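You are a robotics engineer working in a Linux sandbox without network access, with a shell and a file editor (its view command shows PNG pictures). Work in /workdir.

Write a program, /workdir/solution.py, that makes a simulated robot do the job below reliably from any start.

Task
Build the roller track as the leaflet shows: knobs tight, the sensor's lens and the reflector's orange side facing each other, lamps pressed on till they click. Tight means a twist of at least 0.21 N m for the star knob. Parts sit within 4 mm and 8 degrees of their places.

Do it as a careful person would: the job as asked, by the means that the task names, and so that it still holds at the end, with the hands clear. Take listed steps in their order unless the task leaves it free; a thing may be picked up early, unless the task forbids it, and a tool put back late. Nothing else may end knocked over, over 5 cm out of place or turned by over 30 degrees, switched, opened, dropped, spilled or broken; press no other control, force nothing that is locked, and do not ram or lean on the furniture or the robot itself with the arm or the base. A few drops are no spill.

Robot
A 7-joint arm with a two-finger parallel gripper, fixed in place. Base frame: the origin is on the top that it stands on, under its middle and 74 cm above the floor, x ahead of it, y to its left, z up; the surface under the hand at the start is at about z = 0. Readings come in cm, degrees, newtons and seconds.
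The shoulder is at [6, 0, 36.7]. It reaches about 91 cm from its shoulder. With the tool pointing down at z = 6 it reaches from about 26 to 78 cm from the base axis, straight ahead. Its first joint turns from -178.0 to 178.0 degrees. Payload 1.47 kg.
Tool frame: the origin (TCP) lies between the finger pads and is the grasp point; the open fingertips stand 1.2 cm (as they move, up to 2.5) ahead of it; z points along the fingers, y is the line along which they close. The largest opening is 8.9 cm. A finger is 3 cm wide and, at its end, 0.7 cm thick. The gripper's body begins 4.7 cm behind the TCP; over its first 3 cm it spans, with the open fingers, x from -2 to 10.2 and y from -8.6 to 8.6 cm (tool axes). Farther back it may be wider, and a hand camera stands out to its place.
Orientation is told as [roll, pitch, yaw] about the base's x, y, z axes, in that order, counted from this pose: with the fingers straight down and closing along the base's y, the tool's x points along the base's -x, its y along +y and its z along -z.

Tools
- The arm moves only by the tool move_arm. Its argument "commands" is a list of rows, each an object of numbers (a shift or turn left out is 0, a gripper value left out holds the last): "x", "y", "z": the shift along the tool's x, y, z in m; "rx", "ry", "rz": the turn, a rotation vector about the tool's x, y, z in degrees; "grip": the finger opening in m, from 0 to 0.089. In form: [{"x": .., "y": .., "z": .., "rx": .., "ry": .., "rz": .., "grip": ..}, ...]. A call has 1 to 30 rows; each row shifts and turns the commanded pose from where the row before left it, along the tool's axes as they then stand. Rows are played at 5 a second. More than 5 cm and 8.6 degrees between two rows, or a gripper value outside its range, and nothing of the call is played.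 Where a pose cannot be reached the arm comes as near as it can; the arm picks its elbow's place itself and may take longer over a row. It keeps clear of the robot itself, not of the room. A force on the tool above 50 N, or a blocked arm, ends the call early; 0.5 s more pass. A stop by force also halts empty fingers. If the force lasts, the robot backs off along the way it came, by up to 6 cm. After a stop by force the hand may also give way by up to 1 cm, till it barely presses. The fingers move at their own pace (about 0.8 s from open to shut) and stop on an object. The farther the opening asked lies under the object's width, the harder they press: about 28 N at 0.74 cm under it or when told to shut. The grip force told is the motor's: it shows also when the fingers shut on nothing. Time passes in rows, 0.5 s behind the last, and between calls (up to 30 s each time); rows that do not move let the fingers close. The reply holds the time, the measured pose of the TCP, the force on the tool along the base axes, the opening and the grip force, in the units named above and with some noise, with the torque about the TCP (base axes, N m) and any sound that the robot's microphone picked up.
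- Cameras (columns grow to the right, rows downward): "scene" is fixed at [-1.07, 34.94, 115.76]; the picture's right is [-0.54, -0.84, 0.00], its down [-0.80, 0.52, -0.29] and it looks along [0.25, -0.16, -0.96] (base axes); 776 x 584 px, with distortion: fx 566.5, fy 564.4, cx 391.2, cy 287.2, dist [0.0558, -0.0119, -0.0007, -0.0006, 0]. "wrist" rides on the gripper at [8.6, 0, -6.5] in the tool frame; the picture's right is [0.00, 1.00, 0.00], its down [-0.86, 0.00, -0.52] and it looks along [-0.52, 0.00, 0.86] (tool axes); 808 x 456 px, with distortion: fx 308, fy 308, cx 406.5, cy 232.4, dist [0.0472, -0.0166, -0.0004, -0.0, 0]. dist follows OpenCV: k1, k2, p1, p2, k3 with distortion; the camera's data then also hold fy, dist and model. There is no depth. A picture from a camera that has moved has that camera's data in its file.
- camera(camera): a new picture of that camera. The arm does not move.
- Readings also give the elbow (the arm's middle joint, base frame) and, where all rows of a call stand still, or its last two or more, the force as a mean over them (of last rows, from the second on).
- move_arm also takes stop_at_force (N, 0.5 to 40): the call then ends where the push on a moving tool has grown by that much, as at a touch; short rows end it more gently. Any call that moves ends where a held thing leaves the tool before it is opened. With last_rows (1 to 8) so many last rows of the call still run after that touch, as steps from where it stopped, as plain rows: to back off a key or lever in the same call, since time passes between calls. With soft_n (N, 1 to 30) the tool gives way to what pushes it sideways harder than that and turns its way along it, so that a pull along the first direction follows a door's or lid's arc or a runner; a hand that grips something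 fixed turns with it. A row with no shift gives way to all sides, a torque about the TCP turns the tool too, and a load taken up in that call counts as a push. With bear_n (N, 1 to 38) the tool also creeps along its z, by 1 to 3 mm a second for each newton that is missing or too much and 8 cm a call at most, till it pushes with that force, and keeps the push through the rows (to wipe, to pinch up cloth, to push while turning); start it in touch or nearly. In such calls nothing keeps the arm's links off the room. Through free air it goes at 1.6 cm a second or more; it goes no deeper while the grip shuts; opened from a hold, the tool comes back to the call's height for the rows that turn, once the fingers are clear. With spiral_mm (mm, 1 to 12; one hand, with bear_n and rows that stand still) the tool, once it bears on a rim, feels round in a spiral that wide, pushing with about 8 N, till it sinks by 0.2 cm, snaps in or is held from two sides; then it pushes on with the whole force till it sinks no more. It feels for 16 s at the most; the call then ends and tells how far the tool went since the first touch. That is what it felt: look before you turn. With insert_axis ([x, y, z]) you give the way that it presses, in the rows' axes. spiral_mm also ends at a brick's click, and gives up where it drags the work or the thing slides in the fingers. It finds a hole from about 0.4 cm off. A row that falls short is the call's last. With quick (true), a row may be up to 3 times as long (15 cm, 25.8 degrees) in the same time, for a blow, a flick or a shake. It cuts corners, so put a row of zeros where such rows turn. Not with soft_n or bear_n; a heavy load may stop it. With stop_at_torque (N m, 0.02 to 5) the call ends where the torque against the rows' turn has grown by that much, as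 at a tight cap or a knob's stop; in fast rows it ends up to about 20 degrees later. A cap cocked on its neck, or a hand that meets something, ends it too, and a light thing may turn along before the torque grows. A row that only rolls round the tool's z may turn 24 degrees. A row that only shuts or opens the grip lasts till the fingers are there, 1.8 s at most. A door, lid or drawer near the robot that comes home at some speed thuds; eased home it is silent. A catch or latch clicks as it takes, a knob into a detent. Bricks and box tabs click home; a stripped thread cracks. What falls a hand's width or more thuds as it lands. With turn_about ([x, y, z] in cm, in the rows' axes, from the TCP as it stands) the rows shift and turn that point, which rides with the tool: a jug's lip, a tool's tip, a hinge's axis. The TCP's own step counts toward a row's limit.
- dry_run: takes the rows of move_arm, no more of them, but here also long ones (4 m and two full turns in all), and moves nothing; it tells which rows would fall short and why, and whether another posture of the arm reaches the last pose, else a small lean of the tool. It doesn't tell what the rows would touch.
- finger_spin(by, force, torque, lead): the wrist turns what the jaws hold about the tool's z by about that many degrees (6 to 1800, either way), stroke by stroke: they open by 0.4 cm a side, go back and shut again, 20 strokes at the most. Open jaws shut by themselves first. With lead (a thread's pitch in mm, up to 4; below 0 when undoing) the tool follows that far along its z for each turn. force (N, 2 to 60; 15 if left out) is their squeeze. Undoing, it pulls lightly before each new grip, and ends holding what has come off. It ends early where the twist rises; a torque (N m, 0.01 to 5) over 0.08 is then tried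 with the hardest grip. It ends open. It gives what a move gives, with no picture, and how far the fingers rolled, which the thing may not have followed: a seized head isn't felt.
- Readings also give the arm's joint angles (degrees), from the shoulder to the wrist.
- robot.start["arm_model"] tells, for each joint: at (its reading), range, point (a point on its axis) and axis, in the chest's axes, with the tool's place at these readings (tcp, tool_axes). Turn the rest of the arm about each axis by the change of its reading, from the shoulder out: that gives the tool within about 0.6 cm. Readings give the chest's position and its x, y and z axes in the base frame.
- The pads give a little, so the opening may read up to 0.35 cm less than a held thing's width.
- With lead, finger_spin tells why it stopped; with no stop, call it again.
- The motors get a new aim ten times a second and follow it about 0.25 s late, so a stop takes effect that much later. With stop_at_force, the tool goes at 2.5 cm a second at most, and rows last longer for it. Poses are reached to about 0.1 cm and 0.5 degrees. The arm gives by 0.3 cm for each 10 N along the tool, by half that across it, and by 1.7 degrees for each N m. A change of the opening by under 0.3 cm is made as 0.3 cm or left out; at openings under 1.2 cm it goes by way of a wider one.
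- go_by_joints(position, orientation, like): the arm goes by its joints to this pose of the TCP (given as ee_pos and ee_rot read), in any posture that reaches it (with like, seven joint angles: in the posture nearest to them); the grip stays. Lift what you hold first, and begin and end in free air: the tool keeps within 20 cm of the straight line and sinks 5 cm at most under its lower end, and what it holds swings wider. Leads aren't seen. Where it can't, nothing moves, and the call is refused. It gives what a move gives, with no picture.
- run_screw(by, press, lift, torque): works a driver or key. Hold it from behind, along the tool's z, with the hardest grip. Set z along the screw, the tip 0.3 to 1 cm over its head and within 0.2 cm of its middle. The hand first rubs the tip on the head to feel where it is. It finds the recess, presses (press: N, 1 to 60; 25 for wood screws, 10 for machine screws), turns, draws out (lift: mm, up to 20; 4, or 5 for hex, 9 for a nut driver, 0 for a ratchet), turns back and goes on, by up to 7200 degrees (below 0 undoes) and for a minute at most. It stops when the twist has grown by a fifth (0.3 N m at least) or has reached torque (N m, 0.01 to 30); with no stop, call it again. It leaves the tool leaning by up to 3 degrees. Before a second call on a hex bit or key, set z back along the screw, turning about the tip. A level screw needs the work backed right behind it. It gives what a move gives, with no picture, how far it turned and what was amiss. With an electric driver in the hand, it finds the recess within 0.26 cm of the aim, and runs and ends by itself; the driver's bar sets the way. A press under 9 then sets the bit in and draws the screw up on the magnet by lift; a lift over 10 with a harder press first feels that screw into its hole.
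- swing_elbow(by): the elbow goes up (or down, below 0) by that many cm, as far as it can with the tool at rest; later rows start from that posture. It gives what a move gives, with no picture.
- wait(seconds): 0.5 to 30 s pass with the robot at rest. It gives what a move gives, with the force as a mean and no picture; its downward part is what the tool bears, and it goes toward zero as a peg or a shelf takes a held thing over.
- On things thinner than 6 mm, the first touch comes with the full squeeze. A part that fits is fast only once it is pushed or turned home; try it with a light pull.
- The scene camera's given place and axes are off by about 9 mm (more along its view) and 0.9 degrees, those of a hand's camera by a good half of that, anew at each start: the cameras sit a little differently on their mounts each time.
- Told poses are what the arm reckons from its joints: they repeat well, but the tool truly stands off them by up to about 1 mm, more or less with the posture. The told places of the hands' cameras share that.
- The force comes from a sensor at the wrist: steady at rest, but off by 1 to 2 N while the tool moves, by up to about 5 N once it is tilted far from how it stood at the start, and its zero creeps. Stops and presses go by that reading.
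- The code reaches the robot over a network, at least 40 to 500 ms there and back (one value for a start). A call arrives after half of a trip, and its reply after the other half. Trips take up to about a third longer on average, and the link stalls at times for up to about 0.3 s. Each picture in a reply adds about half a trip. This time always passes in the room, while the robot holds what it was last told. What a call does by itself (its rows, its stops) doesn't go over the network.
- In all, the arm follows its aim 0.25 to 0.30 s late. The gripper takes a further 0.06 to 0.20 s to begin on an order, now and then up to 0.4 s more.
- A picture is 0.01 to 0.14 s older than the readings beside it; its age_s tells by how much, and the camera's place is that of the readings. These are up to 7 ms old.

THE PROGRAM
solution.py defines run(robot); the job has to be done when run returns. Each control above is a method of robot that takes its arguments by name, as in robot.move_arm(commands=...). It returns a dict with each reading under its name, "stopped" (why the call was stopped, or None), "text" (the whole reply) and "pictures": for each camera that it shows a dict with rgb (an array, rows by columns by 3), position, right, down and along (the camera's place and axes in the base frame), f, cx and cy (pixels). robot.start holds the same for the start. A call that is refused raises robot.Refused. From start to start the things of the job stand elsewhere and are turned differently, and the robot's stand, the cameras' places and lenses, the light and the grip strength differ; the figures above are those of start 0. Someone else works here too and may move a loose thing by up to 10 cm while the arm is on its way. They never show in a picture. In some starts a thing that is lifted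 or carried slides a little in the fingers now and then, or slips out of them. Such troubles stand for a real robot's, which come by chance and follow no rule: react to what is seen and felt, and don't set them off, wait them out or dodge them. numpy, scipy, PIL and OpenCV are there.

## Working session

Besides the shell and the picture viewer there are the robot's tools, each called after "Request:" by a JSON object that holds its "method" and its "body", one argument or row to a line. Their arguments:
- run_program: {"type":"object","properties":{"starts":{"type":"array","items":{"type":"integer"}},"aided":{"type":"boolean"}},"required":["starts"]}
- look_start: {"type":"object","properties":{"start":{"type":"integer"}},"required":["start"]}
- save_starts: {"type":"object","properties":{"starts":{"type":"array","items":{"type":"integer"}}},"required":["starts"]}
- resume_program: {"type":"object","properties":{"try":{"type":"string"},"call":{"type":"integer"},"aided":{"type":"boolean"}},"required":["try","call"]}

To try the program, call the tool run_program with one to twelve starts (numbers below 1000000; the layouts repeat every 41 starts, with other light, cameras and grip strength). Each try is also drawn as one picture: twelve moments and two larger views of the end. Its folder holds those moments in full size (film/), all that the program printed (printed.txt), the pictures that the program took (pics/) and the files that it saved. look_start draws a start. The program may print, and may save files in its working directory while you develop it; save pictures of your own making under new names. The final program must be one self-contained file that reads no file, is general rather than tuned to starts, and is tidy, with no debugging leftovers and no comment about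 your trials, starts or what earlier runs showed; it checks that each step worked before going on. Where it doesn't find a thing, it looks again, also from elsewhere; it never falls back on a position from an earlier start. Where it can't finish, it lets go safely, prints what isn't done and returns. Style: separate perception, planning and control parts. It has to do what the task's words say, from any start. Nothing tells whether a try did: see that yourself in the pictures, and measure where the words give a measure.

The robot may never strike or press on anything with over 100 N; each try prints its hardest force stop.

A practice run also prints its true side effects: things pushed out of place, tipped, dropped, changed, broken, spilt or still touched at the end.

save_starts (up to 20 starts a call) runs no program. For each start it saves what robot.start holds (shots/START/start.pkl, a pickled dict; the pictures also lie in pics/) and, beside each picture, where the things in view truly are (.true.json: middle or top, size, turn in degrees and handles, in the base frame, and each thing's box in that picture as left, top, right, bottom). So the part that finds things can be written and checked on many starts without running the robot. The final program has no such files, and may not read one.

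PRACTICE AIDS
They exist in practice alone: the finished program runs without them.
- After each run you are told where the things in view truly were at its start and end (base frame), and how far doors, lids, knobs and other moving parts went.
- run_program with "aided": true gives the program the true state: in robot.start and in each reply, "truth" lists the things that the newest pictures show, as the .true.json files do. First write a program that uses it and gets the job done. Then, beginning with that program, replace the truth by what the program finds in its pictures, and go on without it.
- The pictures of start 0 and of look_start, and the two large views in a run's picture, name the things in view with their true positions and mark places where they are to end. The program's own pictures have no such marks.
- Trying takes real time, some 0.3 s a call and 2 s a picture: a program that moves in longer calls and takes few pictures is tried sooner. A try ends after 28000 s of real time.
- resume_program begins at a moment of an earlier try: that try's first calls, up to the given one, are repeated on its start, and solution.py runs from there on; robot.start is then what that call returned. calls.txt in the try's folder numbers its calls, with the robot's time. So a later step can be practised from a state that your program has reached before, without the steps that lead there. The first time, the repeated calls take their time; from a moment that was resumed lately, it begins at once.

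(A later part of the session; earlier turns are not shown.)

```bash
cd /workdir && ls && wc -l src/*.py && cat probes/fault.py && cat hooks.py 2>/dev/null || cat src/hooks.py
```

```text
__pycache__
ba.py
build.py
data
dev.py
ex.py
geo0.py
he0.npy
hooks.py
kin.py
m0.py
m1.py
mont.py
pfit.py
pics
poses0.pkl
probes
py
rect.py
runs
shots
solution.py
src
start0
sub.py
t.py
v
xp.py
    17 src/a_head.py
   256 src/b_geometry.py
   209 src/c_shapes.py
   294 src/d_vision.py
   323 src/e_finding.py
   199 src/f_scene.py
   163 src/g_kinematics.py
   184 src/h_routes.py
   406 src/i_grips.py
    93 src/k_arm.py
   431 src/m_job.py
  2575 total

_START=int(os.getcwd().rsplit('start',1)[1]) if 'start' in os.getcwd() else -1
_F={5:[(END_STOP,'lift',(0,-13,0),15)],16:[(END_STOP,'hover',(0,10,0),10)],24:[(RAIL,'lift',(0,0,0),-55)],23:[(RAIL,'hover',(-1.5,0,0),0)],
    19:[(KNOB,'hover',(-5,-2,0),0)],21:[(GREEN_LAMP,'hover',(-3,-3,0),0)],26:[(SENSOR,'hover',(4,0,0),0)]}.get(_START,[])
def _drop(s,when,move):
    for f in list(_F):
        kind,w,by,roll=f
        if s.held and s.held.kind is kind and w==when and move.step:
            _F.remove(f);log('  FAULT injected',kind.name,when,by,roll)
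            P=s.arm.aim@inverse(s.grip.tool);Q=shifted(P,s.scene.frame[:3,:3]@by)@turned(1,-roll)
            s.arm.follow([Q@s.grip.tool],2.0,stop_at_force=10)
            s.arm.grip(s.grip.width+2);s.arm.robot.wait(seconds=1);s.arm.grip(0);s.check_hold()
_tk=Worker.take
def _take(s,move): _tk(s,move);_drop(s,'lift',move)
Worker.take=_take
_lu=Worker.line_up
def _line_up(s,move): _drop(s,'hover',move);return _lu(s,move)
Worker.line_up=_line_up
# dev only: give a step up after some tries and go on with the rest
_N=collections.Counter();_adv=Job.advance;_os=Job.open_steps
def _advance(s,st):
    _N[st]+=1
    return _adv(s,st)
Job.advance=_advance
Job.open_steps=lambda s:[st for st in _os(s) if _N[st]<9]
"""dev logging: exec'd after the sources. Writes log.txt and state/*.pkl in the cwd."""
import os,pickle,time as _time,traceback as _tb
class _L: f=None;t=0;calls=0;pics=0;w=None;truth=None
def log(*a):
    if _L.f is None: _L.f=open('log.txt','w');os.makedirs('state',exist_ok=True)
    print(f'{_L.t:6.0f} #{_L.calls:<4}',*[np.round(x,2) if isinstance(x,(float,np.floating,np.ndarray)) else x for x in a],file=_L.f,flush=True)
def loc(p):
    return apply(inverse(_L.w.scene.frame),p) if _L.w and _L.w.scene else p
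class Proxy:
    def __init__(s,r): s.r=r;s.start=r.start;s.Refused=r.Refused
    def __getattr__(s,n):
        def f(**k):
            try: rep=getattr(s.r,n)(**k)
            except s.r.Refused as e: log('   REFUSED',n,str(e)[:60],_L.w and _L.w.arm.joints.round(),np.round(k.get('like',0)),np.round(k.get('position',0)));raise
            _L.calls+=1;_L.t=rep.get('t',_L.t)
            if n=='camera': _L.truth=rep.get('truth')
            if 'ee_pos' in rep:
                tx=rep['text'];h=re.findall(r'heard[^|\n]*',tx)
                if rep['stopped'] or h or n=='finger_spin' or 'bear_n' in k:
                    log('     ',n,{a:b for a,b in k.items() if a not in('commands','like','position','orientation','insert_axis')},loc(np.array(rep['ee_pos'])),'w',rep['width'],'F',rep['wrist_force'],str(rep['stopped'])[:90],h,re.findall(r'fingers rolled[^|]*\| strokes[^|]*',tx), tx[-200:].replace('\n',' ') if 'bear_n' in k else '')
            return rep
        return f
def _wrap(cls,name,before=None,after=None):
    o=getattr(cls,name)
    def f(self,*a,**k):
        if before: before(self,*a,**k)
        t=_time.process_time();r=o(self,*a,**k)
        if after: after(self,r,_time.process_time()-t,*a,**k)
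        return r
    setattr(cls,name,f)
def dumpstate(tag,view=None):
    w=_L.w;sc=w.scene
    d=dict(tag=tag,call=_L.calls,mount=w.arm.camera.mount,grey=w.arm.camera.grey,seat=w.arm.seat,joints=w.arm.joints,opening=w.arm.opening,truth=_L.truth,fixed=[STEPS.index(s) for s in w.fixed])
    if view: d['view']=dict(told=view.told,tool=view.tool,opening=view.opening,focal=view.focal,middle=view.middle,bend=view.bend)
    if sc: d.update(frame=sc.frame,furniture=sc.furniture.fields(),backdrop=sc.backdrop.fields(),rack=sc.rack,parts=[(p.kind.name,p.pose,p.score,p.step and STEPS.index(p.step)) for p in sc.parts],
        held=sc.parts.index(w.held) if w.held in sc.parts else None,grip=w.grip and tuple(w.grip),failures=w.planner.failures)
    pickle.dump(d,open(f'state/{_L.calls:04d}_{tag}.pkl','wb'))
def _lean(T): return int(round(angle_between(T[:3,2],-Z)))
def _mv(m): return 'None' if not m else f'SHOVE top={m.on_top} {m.part.kind.name} at {np.round(loc(m.part.middle()),1)} by {np.round(m.place[:3,3]-m.part.pose[:3,3],1)} lean {_lean(m.pick.tool)} cost {m.pick.cost:.1f}' if isinstance(m,Shove) else f"{m.part.kind.name} at {np.round(loc(m.part.middle()),1)} -> {m.step.name if m.step else np.round(loc(m.drop.place[:3,3]),0)} lean {_lean(m.pick.tool) if m.pick else '-'},{_lean(m.drop.tool)} cost {m.grip.cost:.1f},{m.pick.cost if m.pick else 0:.1f},{m.drop.cost:.1f} op {m.pick.opening if m.pick else 0:.1f},{m.drop.opening:.1f} ways {len(m.pick.loaded) if m.pick else 0}"
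def _terr(kind,P):
    c=[np.array(t['centre']) for t in (_L.truth or []) if kind.name.split()[-1] in t['name']] if isinstance(_L.truth,list) else []
    d=min((apply(P,kind.middle)-x for x in c),key=np.linalg.norm,default=None)
    return '' if d is None or np.linalg.norm(d)>3 else f'err {np.round(d,2)}'
_wrap(Worker,'__init__',after=lambda s,r,t,*a:setattr(_L,'w',s))
_wrap(Arm,'look',after=lambda s,r,t:dumpstate('look',r))
_wrap(Job,'advance',before=lambda s,st:(log('ADVANCE',st.name),dumpstate('advance')))
_wrap(Job,'recover',before=lambda s,e:(log('SETBACK',str(e),[(p.kind.name,np.round(loc(p.middle()),1)) for p in e.doubtful]),dumpstate('setback')))
_wrap(Job,'survey',before=lambda s:log('SURVEY'))
_wrap(Worker,'look_again',before=lambda s,parts,spot,*a,**k:log(' look_again',[p.kind.name for p in parts],loc(spot)))
_wrap(Worker,'approach',before=lambda s,m:log(' MOVE',_mv(m)))
_wrap(Worker,'grasp',after=lambda s,r,t,m:log('  grasped w',s.arm.opening))
_wrap(Worker,'set_down',before=lambda s:log(' set_down'))
_wrap(Worker,'lower',after=lambda s,r,t,tool:log('  lowered, above',r))
_wrap(Planner,'next_move',after=lambda s,r,t,st:(t>5 or not r) and log(' planned',bool(r),'cpu',t))
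_wrap(Scene,'search',before=lambda s,*a,**k:setattr(s,'_old',list(s.parts)),after=lambda s,r,t,v,*a,**k:log('  search',len(v),'views cpu',t,[(p.kind.name,np.round(loc(p.middle()),1).tolist(),round(float(p.pose[2,2]),2),round(float(p.score),2))+(() if p.front_known else ('front?',)) for p in s.parts if p not in s._old],'MISSING' if any(map(s.missing,KINDS)) else '',[k.name for k in KINDS if s.missing(k)]))
_wrap(Scene,'displaced',after=lambda s,r,t,v:r and log('  DISPLACED',[p.step.name for p in r]))
def _rf(s,r,t,p,v):
    if sys._getframe(2).f_code.co_name in('approach','leave','grasp') or r[1]<.3: log('  refit',sys._getframe(2).f_code.co_name,p.kind.name,'score',r[1],'moved',np.array(apart(p.pose@pose(p.kind.middle),r[0]@pose(p.kind.middle))),_terr(p.kind,r[0]))
_wrap(Scene,'refitted',after=_rf)
def _hp(s,r,t,p,g,v):
    d=difference(pose(),inverse(r[0])@g.tool);pt=apply(inverse(r[0]),g.point)-apply(inverse(g.tool),g.point)
    log('  held score',r[1],'shift',pt,'turn',np.degrees(d[3:]),_terr(p.kind,v.tool@inverse(r[0])))
_wrap(Scene,'held_pose',after=_hp)
_wrap(Scene,'frame_near',after=lambda s,r,t,st,v,h:log('  frame',(r@st.place)[:3,3]-(s.frame@st.place)[:3,3],np.degrees(difference(s.frame,r)[3:])))
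_run=run
def run(robot):
    np.set_printoptions(precision=2,suppress=True,linewidth=250)
    log('start')
    try: _run(Proxy(robot))
    except Exception: log(_tb.format_exc());raise
    log('END frame',_L.w.scene.frame[:3,3],heading(_L.w.scene.frame[:3,0]))
```

```bash
cd /workdir && cat src/e_finding.py
```

```text
# ======================================================================================
# Perception: finding the frame, the holders and the parts
# ======================================================================================

CELL = 0.5
SURE, LIKELY, DOUBTFUL = 0.6, 0.46, 0.3


class Plot:
    """A level grid on which the evidence of several views is gathered."""

    def __init__(self, centre, half_x, half_y):
        self.centre = centre
        self.cells = np.stack(np.meshgrid(np.arange(-half_x, half_x, CELL), np.arange(-half_y, half_y, CELL), [0.0],
                                          indexing='ij'), -1)[:, :, 0]

    def points(self, height):
        return apply(self.centre, self.cells + height * Z)

    def evidence(self, views, paint, height):
        """For each cell, the share of the views that show the paint there at this height."""
        points, seen, shown = self.points(height), 0.3, 0.0
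        for view in views:
            weight, like = view.testimony(points, paint)
            seen, shown = seen + weight, shown + weight * like
        return shown / seen

    def best_matches(self, evidence, template, size, count, apart_by):
        """Flat poses where a template, a function of |x| and |y|, agrees best with the evidence."""
        steps = np.arange(-size, size + CELL / 2, CELL)
        offsets = np.stack(np.meshgrid(steps, steps, indexing='ij'), -1)
        yaws = np.arange(0, 180, 3.0)
        scores = []
        for yaw in yaws:
            kernel = template(*np.abs(np.moveaxis(offsets @ spin(2, yaw)[:2, :2], -1, 0))).astype(np.float32)
            scores.append(cv2.filter2D(evidence.astype(np.float32), -1, kernel / kernel[kernel > 0].sum(),
                                       borderType=cv2.BORDER_CONSTANT))
        best, turn, matches = np.max(scores, 0), np.argmax(scores, 0), []
        for _ in range(count):
            cell = np.unravel_index(best.argmax(), best.shape)
            place = flat_pose(*self.cells[cell][:2], yaws[turn[cell]])
            matches.append((best[cell], self.centre @ place))
            best[(np.abs(apply(inverse(place), self.cells)[..., :2]) < apart_by).all(-1)] = -np.inf
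        return matches


def spot_frame(views):
    """Roughly where the frame's two blue bars are, its x pointing away from the robot, and how sure that is."""
    plot = Plot(pose((30, 0, 0)), 55, 75)
    points, seen, blue = plot.points(5.5), 0.3, 0.0
    for view in views:
        pixels = view.project(points)
        seen, blue = seen + view.shows(pixels), blue + view.shows(pixels) * view.likeness(BLUE, pixels)
    score, frame = plot.best_matches(np.sqrt(blue / seen), lambda x, y: np.where(
        (np.abs(x - 9.6) < 1.8) & (y < 20.5), 1, -0.4 * ((np.abs(x - 9.6) < 5) & (y < 24))), 28, 1, 1)[0]
    return (frame if frame[:3, 0] @ frame[:3, 3] > 0 else frame @ turned(2, 180)), score


def bar_template(half_x, half_y, rim=1.0):
    return lambda x, y: np.where((x < half_x) & (y < half_y), 1, -0.6 * ((x < half_x + rim) & (y < half_y + rim)))


def nearest_views(views, point, count):
    """The views that show a point best."""
    def merit(view):
        hidden = view.depth is not None and not view.reaches(point)[0]
        return length(point - view.eye) * (2.0 if hidden else 1)
    return sorted((view for view in views if view.shows(view.project(point), 10)), key=merit)[:count]


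FLAT = stiffness_of((3, 3, 0.02), (0.05, 0.05, 15))


def find_leaflet(frame, views):
    """The leaflet stands beyond the lamp's side: it is where the warm paper ends at its borders."""
    border = [(y, z) for y in (-1, 1) for z in np.linspace(-0.9, 0.9, 12)]
    border = np.array(border + [(y, z) for z, y in border])
    sheet = pose(LEAFLET.centre[0], LEAFLET.axes[0])
    places = np.array([frame @ flat_pose(x, y, yaw)
                       for x in range(13, 31) for y in range(-12, 13) for yaw in range(-24, 25, 3)])
    views, score = nearest_views(views[::-1], apply(frame, (29, 0, 13)), 6), 0.0
    for sign in (1, -1):
        probes = apply(sheet, np.c_[np.zeros(len(border)), border * (LEAFLET.half[0, 1:] - 0.9 * sign)])
        points = places[:, None, :3, 3] + probes @ np.swapaxes(places[:, :3, :3], 1, 2)
        for view in views:
            pixels = view.project(points)
            score = score + sign * ((view.likeness(PAPER, pixels) - 0.5) * view.shows(pixels)).sum(1)
    return fit(LEAFLET[:1], places[np.argmax(score)], views, FRAME.at(frame), FLAT, (8, 5, 3), gap=8.0)[0]


def find_holder(shape, half_x, half_y, wood, plot, views, others, telltale=None):
    """The pose of the rack or the board, from the evidence of wood; what stands on its plate tells the way round."""
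    place = plot.best_matches(wood, bar_template(half_x, half_y, 2.5), half_x + 8, 1, 1)[0][1]
    views = nearest_views(views, place[:3, 3], 4)
    place = max((fit(shape, place @ turned(2, turn), views, others, FLAT, (12, 8, 5, 3, 2), gap=6.0) for turn in (0, 180)),
                key=lambda found: found[1])[0]
    ways = [fit(shape, place @ flat_pose(shift, 0, turn), views, others, FLAT, (6, 4, 3, 2), gap=6.0)
            for turn in (0, 180) for shift in (0, -2.1, 2.1, -4.2, 4.2)]

    def merit(way, score):
        score += fit(shape[1:], way, views, others, FLAT / 0.1 ** 2, (3, 2), gap=3.0)[1]
        return score + (agreement(telltale, np.array(rack_places(telltale, way)), views)[1].max() / 2 if telltale else 0)

    return max(ways, key=lambda way: merit(*way))[0]


def agreement(kind, places, views, thinning=1):
    """For each pose of a part: how much its paints speak for it, and the share of them that is seen."""
    gain, total = np.zeros(len(places)), np.full(len(places), 1e-6)
    turns = np.swapaxes(places[:, :3, :3], 1, 2)
    for paint in np.unique(kind.paints):
        cue = {WHITE: BRIGHT, METAL: SHINY}.get(paint, paint)
        if cue in kind.cues or (cue < METAL and not kind.bar):
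            chosen = np.nonzero(kind.paints == paint)[0][::thinning]
            points, normals = places[:, None, :3, 3] + kind.points[chosen] @ turns, kind.normals[chosen] @ turns
            for view in views:
                frontal = dot(normals, unit(view.eye - points))
                near_side = np.nonzero(frontal > 0)
                if len(near_side[0]):
                    weight, like = view.testimony(points[near_side], cue)
                    if cue == BRIGHT:
                        shaded = 0.6 * view.likeness(WHITE, view.project(points[near_side]))
                        like = np.where(normals[near_side][:, 2] > 0.7, 0.3 + 1.2 * like, shaded)
                    weight = weight * frontal[near_side]
                    gain += np.bincount(near_side[0], weight * (like - 0.45), len(places))
                    total += np.bincount(near_side[0], weight, len(places))
    return gain, gain / total + 0.45


def clues(kind, plot, views, known):
    """Spots where the paints suggest a part of this kind, as flat poses, the likeliest first."""
    heights = kind.bar[2] if kind.bar else (1.4, 2.8, 7.5, 8.8) if kind.round else (1.0, 2.4, 6.4, 7.6)
    ranked = []
    for cue in kind.cues:
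        found, kept = [], []
        for height in heights:
            free = known.distance(plot.points(height), 3.0)
            borne = height < 3 or kind.bar or not kind.round or free < 3
            evidence = plot.evidence(views, cue, height) * (free > 0.4) * np.where(borne, 1, 0)
            if kind.bar:
                matches = plot.best_matches(evidence - (free < -0.05), bar_template(*kind.bar[:2], 0.6), kind.bar[1] + 1.5,
                                            kind.count + 8, (2.5, 1.3 * kind.bar[1]))
            else:
                spots = ndimage.gaussian_filter(evidence, 1.8) - 0.8 * ndimage.gaussian_filter(evidence, 5)
                peaks = np.argwhere((spots == ndimage.maximum_filter(spots, 5)) & (spots > 0.05))
                matches = [(2 * spots[i, j], plot.centre @ pose(plot.cells[i, j])) for i, j in peaks]
            found += [(strength, shifted(place, height * Z)) for strength, place in matches if strength > 0.12]
        for _, place in sorted(found, key=lambda clue: -clue[0])[:60]:
            if all(apart(place, other)[0] > 1.8 for other in kept):
                kept.append(place)
        ranked += enumerate(kept)
    return [place for _, place in sorted(ranked, key=lambda clue: clue[0])]


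def resting_guesses(kind, clue, views, known):
    """Poses in which a part may rest level at a clue: the best shift of each rest and turn."""
    spot, groups = clue[:3, 3], []
    below = spot[2] + 0.5 - known.cast(spot + 0.5 * Z, -Z[None])[0][0]
    steps = np.arange(-1.2, 1.3, 0.6)
    shifts = [(x, y, 0) for x in steps for y in ([0] if kind.bar else steps)]
    for rest in kind.rests:
        if kind.bar:
            turns, hub = (0,) if kind.round else (0, 180), np.zeros(3)
            floors = {0.0, max(0.0, spot[2] - apply(rest, kind.middle)[2])}
        else:
            turns = (0,) if kind.round and abs(rest[2, 2]) > 0.99 else range(0, 360, 20)
            floors, hub = {0.0, round(max(below, 0.0), 1)}, apply(rest, kind.middle if kind.round else 6.4 * Z) * (1, 1, 0)
        for floor, turn in itertools.product(floors, turns):
            base = pose(spot * (1, 1, 0) + floor * Z, clue[:3, :3] @ spin(2, turn))
            groups.append([base @ shifted(rest, shift - hub) for shift in shifts])
    groups = np.array(groups)
    gains = agreement(kind, groups.reshape(-1, 4, 4), views, 3)[0].reshape(groups.shape[:2])
    return groups[np.arange(len(groups)), gains.argmax(1)]


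def tumbled_guesses(kind, clue, views, known):
    """Poses in any attitude at a clue, bred in separate families from random ones by how well they suit the views."""
    chance, families, brood, extent = np.random.default_rng(0), 12, 90, kind.size.max()
    count, thinning = families * brood, len(kind.points) // 100 + 1
    turns = Rotation.from_quat(chance.normal(size=(count, 4)))
    if kind.bar:
        rolls = np.c_[chance.normal(0, 12, count), chance.uniform(0, 360, count), 180 * chance.integers(2, size=count)]
        turns = Rotation.from_matrix(clue[:3, :3] @ spin(0, rolls[:, 0]) @ spin(2, rolls[:, 2]) @ spin(1, rolls[:, 1])
                                     @ kind.rests[0][:3, :3])
    middles = clue[:3, 3] + chance.normal(0, 0.5 + extent / 20, (count, 3))
    for spread in (1.0, 0.7, 0.5, 0.35, 0.25, 0.15, 0.1, 0.0):
        places = np.tile(np.eye(4), (count, 1, 1))
        places[:, :3, :3], places[:, :3, 3] = turns.as_matrix(), middles - turns.apply(kind.middle)
        points = places[:, None, :3, 3] + kind.points[::3 * thinning] @ np.swapaxes(places[:, :3, :3], 1, 2)
        sunk = np.maximum(-np.minimum(known.distance(points, 0.1), points[..., 2]), 0).sum(1)
        merit = agreement(kind, places, views, thinning)[0] - 3 * sunk
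        best = merit.reshape(families, brood).argmax(1) + brood * np.arange(families)
        parents, noise = np.repeat(best, brood), spread * chance.normal(size=(count, 6)) * chance.random((count, 1)) * 2
        noise[::brood] = 0
        middles = middles[parents] + noise[:, :3] * (0.4 + extent / 25)
        turns = turns[parents] * Rotation.from_rotvec(noise[:, 3:] * np.minimum(2.4 / np.sqrt(kind.size @ (1 - np.eye(3)) ** 2), 0.5) / 2)
    return places[best]


def upright_about_axis(kind, place):
    """The like pose of a round part whose x points up as far as it can."""
    if not kind.round or abs(place[2, 2]) > 0.95:
        return place
    return place @ turned(2, heading(place[2, :2]))


def loose(kind, place):
    return stiffness_of(1.5, (20, 20, 0.1 if kind.round else 20), place[:3, :3])


def judged(kind, place, views, known, stiffness, reaches=(6, 4, 3, 2, 2)):
    """A part's pose fitted to the views, and how well they bear it out (0 to 1)."""
    place, edges = fit(kind.shape, place, views, known, stiffness, reaches, 4.0 if kind.bar else 2.5, kind.middle)
    paints = agreement(kind, place[None], views)[1][0]
    sunk = max(-kind.foot(place), (kind.depths - known.distance(apply(place, kind.core), 2.0)).max())
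    return place, edges * ramp(paints, 0.15, 0.6) * ramp(sunk, 1.1, 0.5)


def settled(kind, place, score, views, known):
    """The level pose in place of a fitted one, if the views bear that out as well."""
    ups = [rest[2, :3] for rest in kind.rests]
    if kind.round and abs(place[2, 2]) < 0.7:
        ups = [unit(place[2, :3] * (1, 1, 0))]
    up = place[:3, :3] @ min(ups, key=lambda own: angle_between(own, place[2, :3]))
    middle = apply(place, kind.middle)
    level = pose(middle, aligning(up, Z) @ place[:3, :3]) @ pose(-kind.middle)
    floors = np.array([0.0, RAIL_PLATE, RACK_FLOOR, RACK_AXLE - 1.25, BOARD_TOP, RACK_TOP, FRAME_TOP + RAIL_PLATE])
    lift = min(floors - kind.foot(level), key=lambda rise: abs(rise) - 0.1 * (rise == -kind.foot(level)))
    if angle_between(up, Z) < 12 and abs(lift) < 0.35:
        level, level_score = judged(kind, shifted(level, lift * Z), views, known, FLAT, (3, 2, 2))
        if level_score > score - 0.05:
            return upright_about_axis(kind, level), level_score
    return upright_about_axis(kind, place), score


def slid_to_its_ends(kind, place, views, known):
    """A long part's pose, shifted lengthwise to where its ends are seen best."""
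    axis, shifts = place[:3, kind.size.argmax()], np.arange(-3.6, 3.7, 0.2)
    merit = -0.02 * np.abs(shifts)
    for view in views:
        contour = Contour(kind.shape.at(place), view, known, 2.0)
        weight = contour.border * np.abs(unit(contour.slope) @ axis) ** 2
        for i, shift in enumerate(shifts):
            contour.pixels = view.project(contour.points + shift * axis)
            offsets, quality = contour.search(2)
            merit[i] += (weight * quality * ramp(np.abs(offsets), 2.0, 0.7)).sum()
    return shifted(place, shifts[merit.argmax()] * axis)


def recognise(kind, clue, views, known, guesses):
    """The best pose of a part at a clue, and its score."""
    views = nearest_views(views, clue[:3, 3], 5)
    if not views:
        return clue, 0.0
    places = guesses(kind, clue, views, known)
    gains, shares = agreement(kind, places, views, 3)
    tried, fits = [], []
    for i in np.argsort(-gains):
        place = places[i]
        fresh = all(apart(place, other)[1] > (5 if kind.bar else 35) or abs(place[2, 3] - other[2, 3]) > 1 for other in tried)
        if shares[i] > 0.25 and len(tried) < (9 if kind is RAIL else 4) and fresh:
            tried.append(place)
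            fits.append(judged(kind, place, views, known, loose(kind, place)))
    place, score = max(fits, key=lambda found: found[1], default=(clue, 0.0))
    if kind.bar and score > 0.1:
        slid = slid_to_its_ends(kind, place, views, known)
        place, score = max((place, score), judged(kind, slid, views, known, loose(kind, slid), (3, 2, 2)),
                           key=lambda found: found[1])
    return settled(kind, place, score, views, known) if score > 0.2 else (place, score)


def confirm(kind, hint, views, known):
    """The pose of a part that is expected at a hint, and its score."""
    views = nearest_views(views, apply(hint, kind.middle), 5)
    if not views or agreement(kind, hint[None], views)[1][0] < 0.25:
        return hint, 0.0
    place, score = judged(kind, hint, views, known, loose(kind, hint), (5, 3, 2, 2))
    return settled(kind, place, score, views, known) if score > 0.2 else (place, score)


def is_free(kind, place, known):
    """Whether a pose is not taken by the known things; the underside may well touch them."""
    return np.mean(known.distance(apply(place, kind.points[kind.normals @ place[2, :3] > -0.5]), 0.5) < 0.1) < 0.3


def find_parts(kind, wanted, plot, views, known, hints, guesses, credible):
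    """Up to so many credible poses of parts of a kind that the views show beside the known things, with their scores."""
    sure, unsure = [], []

    def best():
        found, taken = list(sure), known
        for place, score in sorted(unsure, key=lambda candidate: -candidate[1]):
            if len(found) < wanted and is_free(kind, place, taken):
                found.append((place, score))
                taken = taken + kind.shape.at(place)
        return found

    def attempts():
        for hint in hints:
            if is_free(kind, hint, known):
                yield confirm(kind, hint, views, known)
        for rank, clue in enumerate(clues(kind, plot, views, known)[:2 * wanted + 40]):
            if rank > 2 * wanted + 10 and sum(score > LIKELY for _, score in best()) == wanted:
                break
            if known.distance(clue[None, :3, 3])[0] > 0:
                yield recognise(kind, clue, views, known, guesses)

    for place, score in attempts():
        if credible(kind, place, score) and is_free(kind, place, known):
            (sure if score > SURE else unsure).append((place, score))
            known = known + kind.shape.at(place) if score > SURE else known
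        if len(sure) == wanted:
            break
    return best()


def rack_places(kind, rack):
    """Where the rack can hold parts of a kind."""
    if kind is END_STOP:
        return [rack @ pose((RACK_STOP, 0, RACK_FLOOR + 3.5))]
    return [rack @ pose((x, 0, RACK_AXLE), LYING) for x in RACK_SLOTS if kind in (STEEL_ROLLER, BRAKE_ROLLER)]
```

```bash
cd /workdir && cat src/m_job.py
```

```text
# ======================================================================================
# Control: looking, taking, fitting
# ======================================================================================

UNSEEN = union([box((-45, 45), (-70, 70), (0, 14), PLAIN), box((24, 60), (-90, 90), (0, 28), PLAIN), WALL])


class Worker:
    """Carries out looks and moves, and checks each of them."""

    def __init__(self, robot):
        self.arm = Arm(robot)
        self.scene = self.planner = None
        self.held = self.grip = None
        self.way_out = []
        self.fixed = set()

    def travel(self, goal, obstacles=None):
        """Goes to a posture with whatever the hand holds; if there is no way from here, by the open room above."""
        room = Room(self.scene.obstacles(self.held) if obstacles is None else obstacles)
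        load = apply(inverse(self.grip.tool), self.held.kind.points[::3]) if self.held else NO_POINTS
        if not self.take_route(goal, room, load):
            self.unwind(room, load)
            if not self.take_route(goal, room, load):
                raise Setback('the arm did not get through')

    def take_route(self, goal, room, load):
        """Goes to a posture on a free route, and on another if the arm will not follow; tells whether it arrived."""
        arm, shunned = self.arm, []
        for attempt in range(4):
            corners = room.route(arm.joints, goal, arm.opening, load, shunned)
            if corners is None:
                break
            bend = (2.5 if self.held else 6.0) / (1 + attempt)
            stops = [stop for a, b in zip([arm.joints] + corners, corners) for stop in hops(a, b, bend)]
            missed = next((stop for stop in stops if not self.hop(stop, room, load)), None)
            if missed is None:
                return True
            shunned.append((arm.joints + missed) / 2)
        return False

    def unwind(self, room, load):
        """Frees the arm of a cramped posture: by rows up and out into the open, then into an easy posture there."""
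        arm = self.arm
        for tool in room.way_into_the_open(arm.aim, arm.opening, load):
            arm.follow([tool], 2.0, stop_at_force=12)
            self.check_hold()
        joints = posture(arm.tool)[0]
        if joints is not None and arm.tool[2, 3] > OPEN_HEIGHT - 5:
            arm.jump(arm.tool, joints)
            self.check_hold()

    def travel_to(self, station, joints):
        """Goes to where the work at a station begins; a station that is not reached is shunned from then on."""
        try:
            self.travel(joints)
        except Setback:
            if not self.has_lost_hold():
                self.planner.failures.append(station.tool)
            raise

    def hop(self, joints, room, load):
        """Goes to a posture by the joints, else by rows if these stay in free room; tells whether it arrived."""
        arm, tool = self.arm, tool_at(joints)
        arrived = arm.jump(tool, joints)
        self.check_hold()
        passed = None if arrived or (apart(arm.tool, tool)[1] > 25 and not self.held) else slide(arm.joints, [tool])
        if passed is not None and np.abs(passed[-1] - joints).max() < 45 and room.leeway(passed, arm.opening, load)[0].min() > 1:
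            arrived = arm.follow([tool], 2.0, stop_at_force=15)
            self.check_hold()
        return arrived

    def has_lost_hold(self):
        return self.held and self.arm.opening < 0.5 * self.grip.width

    def check_hold(self):
        if self.has_lost_hold():
            raise Setback(f'the {self.held.kind.name} slipped out of the fingers')

    def views_from(self, postures_, obstacles=None):
        views = []
        self.arm.grip(WIDE)
        for joints in postures_:
            with contextlib.suppress(Setback):
                self.travel(joints, obstacles)
                views.append(self.arm.look())
        if 2 * len(views) <= len(postures_):
            raise Setback('the camera did not get to where it can see')
        return views

    def survey_views(self, frame, turn=0):
        return self.views_from(survey_postures(frame, turn), UNSEEN.at(frame) + PEDESTAL)

    def views_of(self, spot, turn=0):
        room = Room(self.scene.obstacles())
        return self.views_from(viewing_postures(spot, self.arm.seat, room, self.arm.joints, turn))

    def get_bearings(self, start_pictures):
        """Finds the frame, learns how the hand's camera sits, and takes stock of the bench."""
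        overhead = View(start_pictures['scene'], Camera())
        overhead.camera.balance([overhead.rgb])
        frame, score = spot_frame([overhead])
        frame = frame if score > 0.2 else flat_pose(35, 0, 0)
        for attempt in range(4):
            views = self.survey_views(frame, 7 * attempt)
            self.arm.camera.balance([view.rgb for view in views])
            rough, (frame, _) = frame, spot_frame(views)
            if apart(rough, frame)[1] < 15:
                views += self.views_from(calibration_postures(frame), UNSEEN.at(frame) + PEDESTAL)
                frame, score = calibrate(frame, views, self.arm.camera)
                if score > 0.5:
                    self.scene = Scene(frame)
                    self.planner = Planner(self.scene)
                    return self.take_stock(views)
        raise Setback('the frame was not found')

    def take_stock(self, views):
        """Finds the furniture and all loose parts anew; looks closer at those that are in doubt."""
        scene = self.scene
        scene.find_furniture(views)
        scene.search(views, scene.loose())
        for _ in range(12):
            part = next((part for part in scene.loose() if not part.verified), None)
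            if part is None:
                break
            self.look_again([part], part.middle(), older=views)
            if scene.missing(part.kind):
                scene.blanks.append((part.kind, part.middle()))
                scene.search(views, [])

    def look_again(self, parts, spot, older=(), turn=0):
        """Looks about a spot from several sides, to find some parts anew and any that were knocked out of the track."""
        scene, views = self.scene, self.views_of(spot, turn)
        if older:
            scene.search(views + older, parts, spot)
        elif scene.find_anew(parts, views, spot):
            scene.find_anew(scene.displaced(views), views, spot)

    def withdraw(self):
        """Leads the hand out of a tight place on the way that was planned for that."""
        way, self.way_out = self.way_out, []
        if way:
            self.arm.follow(way, 0.8, stop_at_force=20 if self.held else 10)

    def approach(self, move):
        """Brings the open fingers about a part, checking by sight on the way; gives the correction to the plan."""
        arm, scene, part = self.arm, self.scene, move.part
        arm.grip(move.pick.opening)
        self.travel_to(move.pick, move.pick.empty_joints)
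        planned, view = part.pose, arm.look()
        scene.prepare([view])
        part.pose, score = scene.refitted(part, view)
        far, turn = apart(planned @ pose(part.kind.middle), part.pose @ pose(part.kind.middle))
        strays = scene.strays(view, part)
        faint, moved = score < 0.35, far > 0.6 or turn > 8
        if (faint and moved) or ((faint or moved) and not part.trusted):
            part.pose = planned
            strays += [] if part.trusted else [part]
        scene.doubts += [(stray.kind, stray.middle()) for stray in strays]
        if strays:
            raise Setback(f'the {strays[0].kind.name} is not where it was', strays)
        correction = part.pose @ inverse(planned)
        way = [correction @ tool for tool in move.pick.empty]
        self.way_out = way[1:]
        if not arm.follow(way[::-1], 0.6, stop_at_force=10):
            self.planner.failures.append(move.pick.tool)
            raise Setback(f'the fingers did not get to the {part.kind.name}', [part])
        return correction

    def grasp(self, move):
        arm, part, grip = self.arm, move.part, move.grip
        correction = self.approach(move)
        arm.grip(0)
        if not grip.width - max(0.2, 0.15 * grip.width) < arm.opening < grip.width + 0.3:
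            self.planner.failures.append(move.pick.tool)
            arm.grip(move.pick.opening)
            part.verified = False
            raise Setback(f'the fingers did not close on the {part.kind.name}', [part])
        self.held, self.grip = part, grip
        return correction

    def take(self, move):
        arm, correction = self.arm, self.grasp(move)
        lifted = arm.follow([correction @ tool for tool in move.pick.loaded[1:]], 0.6, stop_at_force=15)
        self.check_hold()
        if not lifted:
            self.planner.failures.append(move.pick.tool)
            arm.follow([correction @ move.pick.tool], 0.3, stop_at_force=8)
            self.let_go(move.pick.opening)
            raise Setback(f'the {move.part.kind.name} is caught', [move.part])
        self.way_out = []

    def shove(self, move):
        """Pushes or drags a part along the bench with the shut fingers, and finds it anew."""
        arm, part, correction = self.arm, move.part, self.approach(move)
        start, end, *way_out = (correction @ tool for tool in move.pick.loaded)
        if move.on_top:
            arm.push(DRAG_PUSH)
        limits = dict(bear_n=DRAG_PUSH, soft_n=12) if move.on_top else dict(stop_at_force=9)
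        arm.follow([shifted(arm.aim, end[:3, 3] - start[:3, 3])], 0.3, **limits)
        self.way_out = [shifted(tool, arm.aim[:3, 3] - end[:3, 3]) for tool in way_out]
        self.withdraw()
        before, part.pose = part.middle(), correction @ move.place
        self.look_again([part], part.middle())
        if any(length(other.middle() - before) < 1 for other in self.scene.loose(part.kind)):
            self.planner.failures += [move.pick.tool] * 3

    def let_go(self, opening):
        part, self.held = self.held, None
        part.pose, part.trusted = self.arm.tool @ inverse(self.grip.tool), False
        self.arm.grip(opening)

    def sight(self):
        """Looks at the part in the fingers and corrects the grip; gives the view."""
        view = self.arm.look()
        tool, score = self.scene.held_pose(self.held, self.grip, view)
        if score > 0.2:
            point = apply(tool @ inverse(self.grip.tool), self.grip.point)
            self.grip = self.grip._replace(tool=tool, point=point)
        return view

    def line_up(self, move):
        """Brings the held part just over its place, correcting by sight; gives the tool's pose for that place."""
        arm, scene, step, views = self.arm, self.scene, move.step, []
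        for height in (HOVER - 3, (step.entry if step else 0) + 1.0, None):
            views.append(self.sight())
            place = move.drop.place
            if step:
                held = self.held.kind.shape.at(arm.tool @ inverse(self.grip.tool))
                place = scene.frame_near(step, views[-1:], held) @ inverse(scene.frame) @ place
            tool = place @ self.grip.tool
            there = arm.follow([shifted(tool, Z * (height or (step.entry if step else 0) + 0.8))], 0.6, stop_at_force=10)
            self.check_hold()
            if not there:
                self.planner.failures.append(move.drop.tool)
                raise Setback(f'the {self.held.kind.name} did not get to its place', spot=place[:3, 3])
        return tool

    def lower(self, tool):
        """Lowers the held part till it bears; gives how far it then is above its place."""
        self.arm.follow([shifted(tool, -0.5 * Z)], 0.15, stop_at_force=7)
        self.check_hold()
        return self.arm.tool[2, 3] - tool[2, 3]

    def fix(self, step, tool):
        """Lays, screws or clicks the held part into its place; tells whether it went in."""
        arm = self.arm
        arm.latched = False
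        above = self.lower(tool)
        if step.fixing == 'screwed':
            if above > step.entry + 0.3:
                return False
            if any(arm.screw(1080, KNOB_TORQUE, KNOB_LEAD) for _ in range(4)):
                self.fixed.add(step)
            return True
        if above > 0.33:
            arm.feel(3 if step.fixing == 'clicked' else 4)
            self.check_hold()
        seated = arm.tool[2, 3] - tool[2, 3] < 0.33
        return self.click(step) if seated and step.fixing == 'clicked' else seated

    def click(self, step):
        """Presses the held lamp home and listens for it. One that stays silent is eased off and pressed harder."""
        arm = self.arm
        for force in LAMP_PUSHES:
            arm.push(force)
            self.check_hold()
            if arm.latched:
                self.fixed.add(step)
                return True
            arm.push(2)
            arm.follow([shifted(arm.aim, 0.45 * Z)], 0.15)
        return False

    def deliver(self, move):
        """Carries the held part to the bench or into the track, lets go and checks by sight."""
        arm, step = self.arm, move.step
        self.travel_to(move.drop, move.drop.loaded_joints)
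        for _ in range(3):
            self.way_out = move.drop.loaded[-1:]
            tool = self.line_up(move)
            if self.fix(step, tool) if step else self.lower(tool) < 0.6:
                return self.leave(move)
            self.way_out = [shifted(arm.aim, Z * (move.drop.loaded[-1][2, 3] - arm.aim[2, 3]))]
            self.withdraw()
            self.check_hold()
        self.planner.failures.append(move.drop.tool)
        raise Setback(f'the {move.part.kind.name} does not go in', spot=move.drop.place[:3, 3])

    def leave(self, move):
        arm, scene, part, step = self.arm, self.scene, move.part, move.step
        self.let_go(move.drop.opening)
        self.way_out = [arm.aim @ inverse(move.drop.tool) @ tool for tool in move.drop.empty[1:]]
        self.withdraw()
        if step and step.fixing == 'clicked' and not arm.latched:
            self.fixed.discard(step)
        part.pose, view = move.drop.place, arm.look()
        scene.prepare([view])
        part.pose, score = scene.refitted(part, view)
        aslant = part.kind in (RAIL, END_STOP) and abs(part.pose[2, 2]) < 0.95
        if score < 0.3 or aslant or (step and not self.is_done(step, part)):
            raise Setback(f'the {part.kind.name} does not sit as it should', [part])
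        part.score, part.step, part.clear = max(score, SURE), step, True

    def is_done(self, step, part):
        return sits(step, part.pose, self.scene.frame) and (step.fixing == 'laid' or step in self.fixed)

    def set_down(self):
        """Gets rid of the held part: on the bare bench if it can be, else gently where the hand is."""
        part = self.held
        move = self.planner.set_down(part, self.grip)
        if move:
            with contextlib.suppress(Setback):
                return self.deliver(move)
        if self.held:
            start = self.arm.aim
            self.arm.follow([shifted(start, -start[2, 3] * Z)], 0.3, stop_at_force=7)
            self.let_go(self.grip.width + 1.5)
            self.way_out = [shifted(self.arm.aim, HOVER * Z)]
        self.withdraw()
        raise Setback(f'the {part.kind.name} was left where the hand was', [part])


# ======================================================================================
# The job
# ======================================================================================

class Job:
    """Works through the leaflet; after a setback it looks again and goes on from what it sees."""

    def __init__(self, robot):
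        self.worker = Worker(robot)
        self.start_pictures = robot.start['pictures']
        self.surveys = 0

    def open_steps(self):
        return [step for step in STEPS if not (self.worker.scene and self.worker.scene.fitted(step))]

    def survey(self):
        worker, self.surveys = self.worker, self.surveys + 1
        views = worker.survey_views(worker.scene.frame, (9, -6, 4, -10)[self.surveys % 4])
        worker.take_stock(views)
        worker.scene.search(views, [], None, tumbled_guesses)

    def advance(self, step):
        """Makes one move toward a step."""
        worker, scene, planner = self.worker, self.worker.scene, self.worker.planner
        for part in scene.loose(step.kind):
            far, turn = misfit(step, part.pose, scene.frame)
            if worker.is_done(step, part):
                part.step = step
                return
            move = step.fixing != 'laid' and far < step.entry + 0.3 and turn < 8 and planner.regrip(part, step)
            if move:
                worker.grasp(move)
                worker.fix(step, worker.arm.aim)
                return worker.leave(move._replace(drop=move.drop._replace(place=scene.frame @ step.place)))
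        move = planner.clearing_move(step) or planner.next_move(step)
        if move is None:
            return self.survey()
        if isinstance(move, Shove):
            return worker.shove(move)
        if move.step and not move.part.front_known:
            move.part.front_known = True
            return worker.look_again([move.part], move.part.middle(), turn=40)
        worker.take(move)
        worker.deliver(move)

    def recover(self, setback):
        worker, doubtful, spot = self.worker, setback.doubtful, setback.spot
        if worker.has_lost_hold():
            doubtful, spot = [worker.held], worker.arm.tool[:3, 3] * (1, 1, 0) + 2 * Z
            worker.let_go(worker.grip.width + 1.5)
            worker.scene.parts.remove(doubtful[0])
        worker.withdraw()
        if worker.held:
            worker.set_down()
        if spot is not None:
            worker.look_again(doubtful, spot)
            if any(worker.scene.missing(part.kind) for part in doubtful):
                self.survey()

    def attempt(self, action, *arguments):
        """Runs an action, and recovers from it and from the recovery if need be."""
        for _ in range(4):
            try:
                return action(*arguments)
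            except Setback as setback:
                print(f'Looking again: {setback}.')
                action, arguments = self.recover, (setback,)

    def build(self):
        self.worker.get_bearings(self.start_pictures)
        if any(map(self.worker.scene.missing, KINDS)):
            self.attempt(self.survey)
        tries = collections.Counter()
        while self.open_steps() and self.surveys < 8:
            step = self.open_steps()[0]
            tries[step] += 1
            if tries[step] > 20:
                break
            self.attempt(self.advance, step)
            if not self.open_steps():
                self.attempt(self.worker.look_again, [], apply(self.worker.scene.frame, (0, 0, 6)))
            elif step.kind is END_STOP and self.worker.scene.fitted(step):
                self.attempt(self.worker.look_again, [], self.worker.scene.fitted(step).middle())

    def finish(self):
        """Leaves the hand empty and clear of the work, and tells what is not done."""
        worker = self.worker
        with contextlib.suppress(Setback):
            worker.withdraw()
            if worker.held:
                worker.set_down()
        if worker.scene:
            with contextlib.suppress(Setback):
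                worker.travel(calibration_postures(shifted(worker.scene.frame, 8 * Z))[1])
        left = self.open_steps()
        print('Not done: ' + ', '.join(step.name for step in left) + '.' if left else 'The roller track is built.')


def run(robot):
    job = Job(robot)
    try:
        job.build()
    except (Setback, robot.Refused) as trouble:
        print(f'Stopped: {trouble}.')
    finally:
        job.finish()
```

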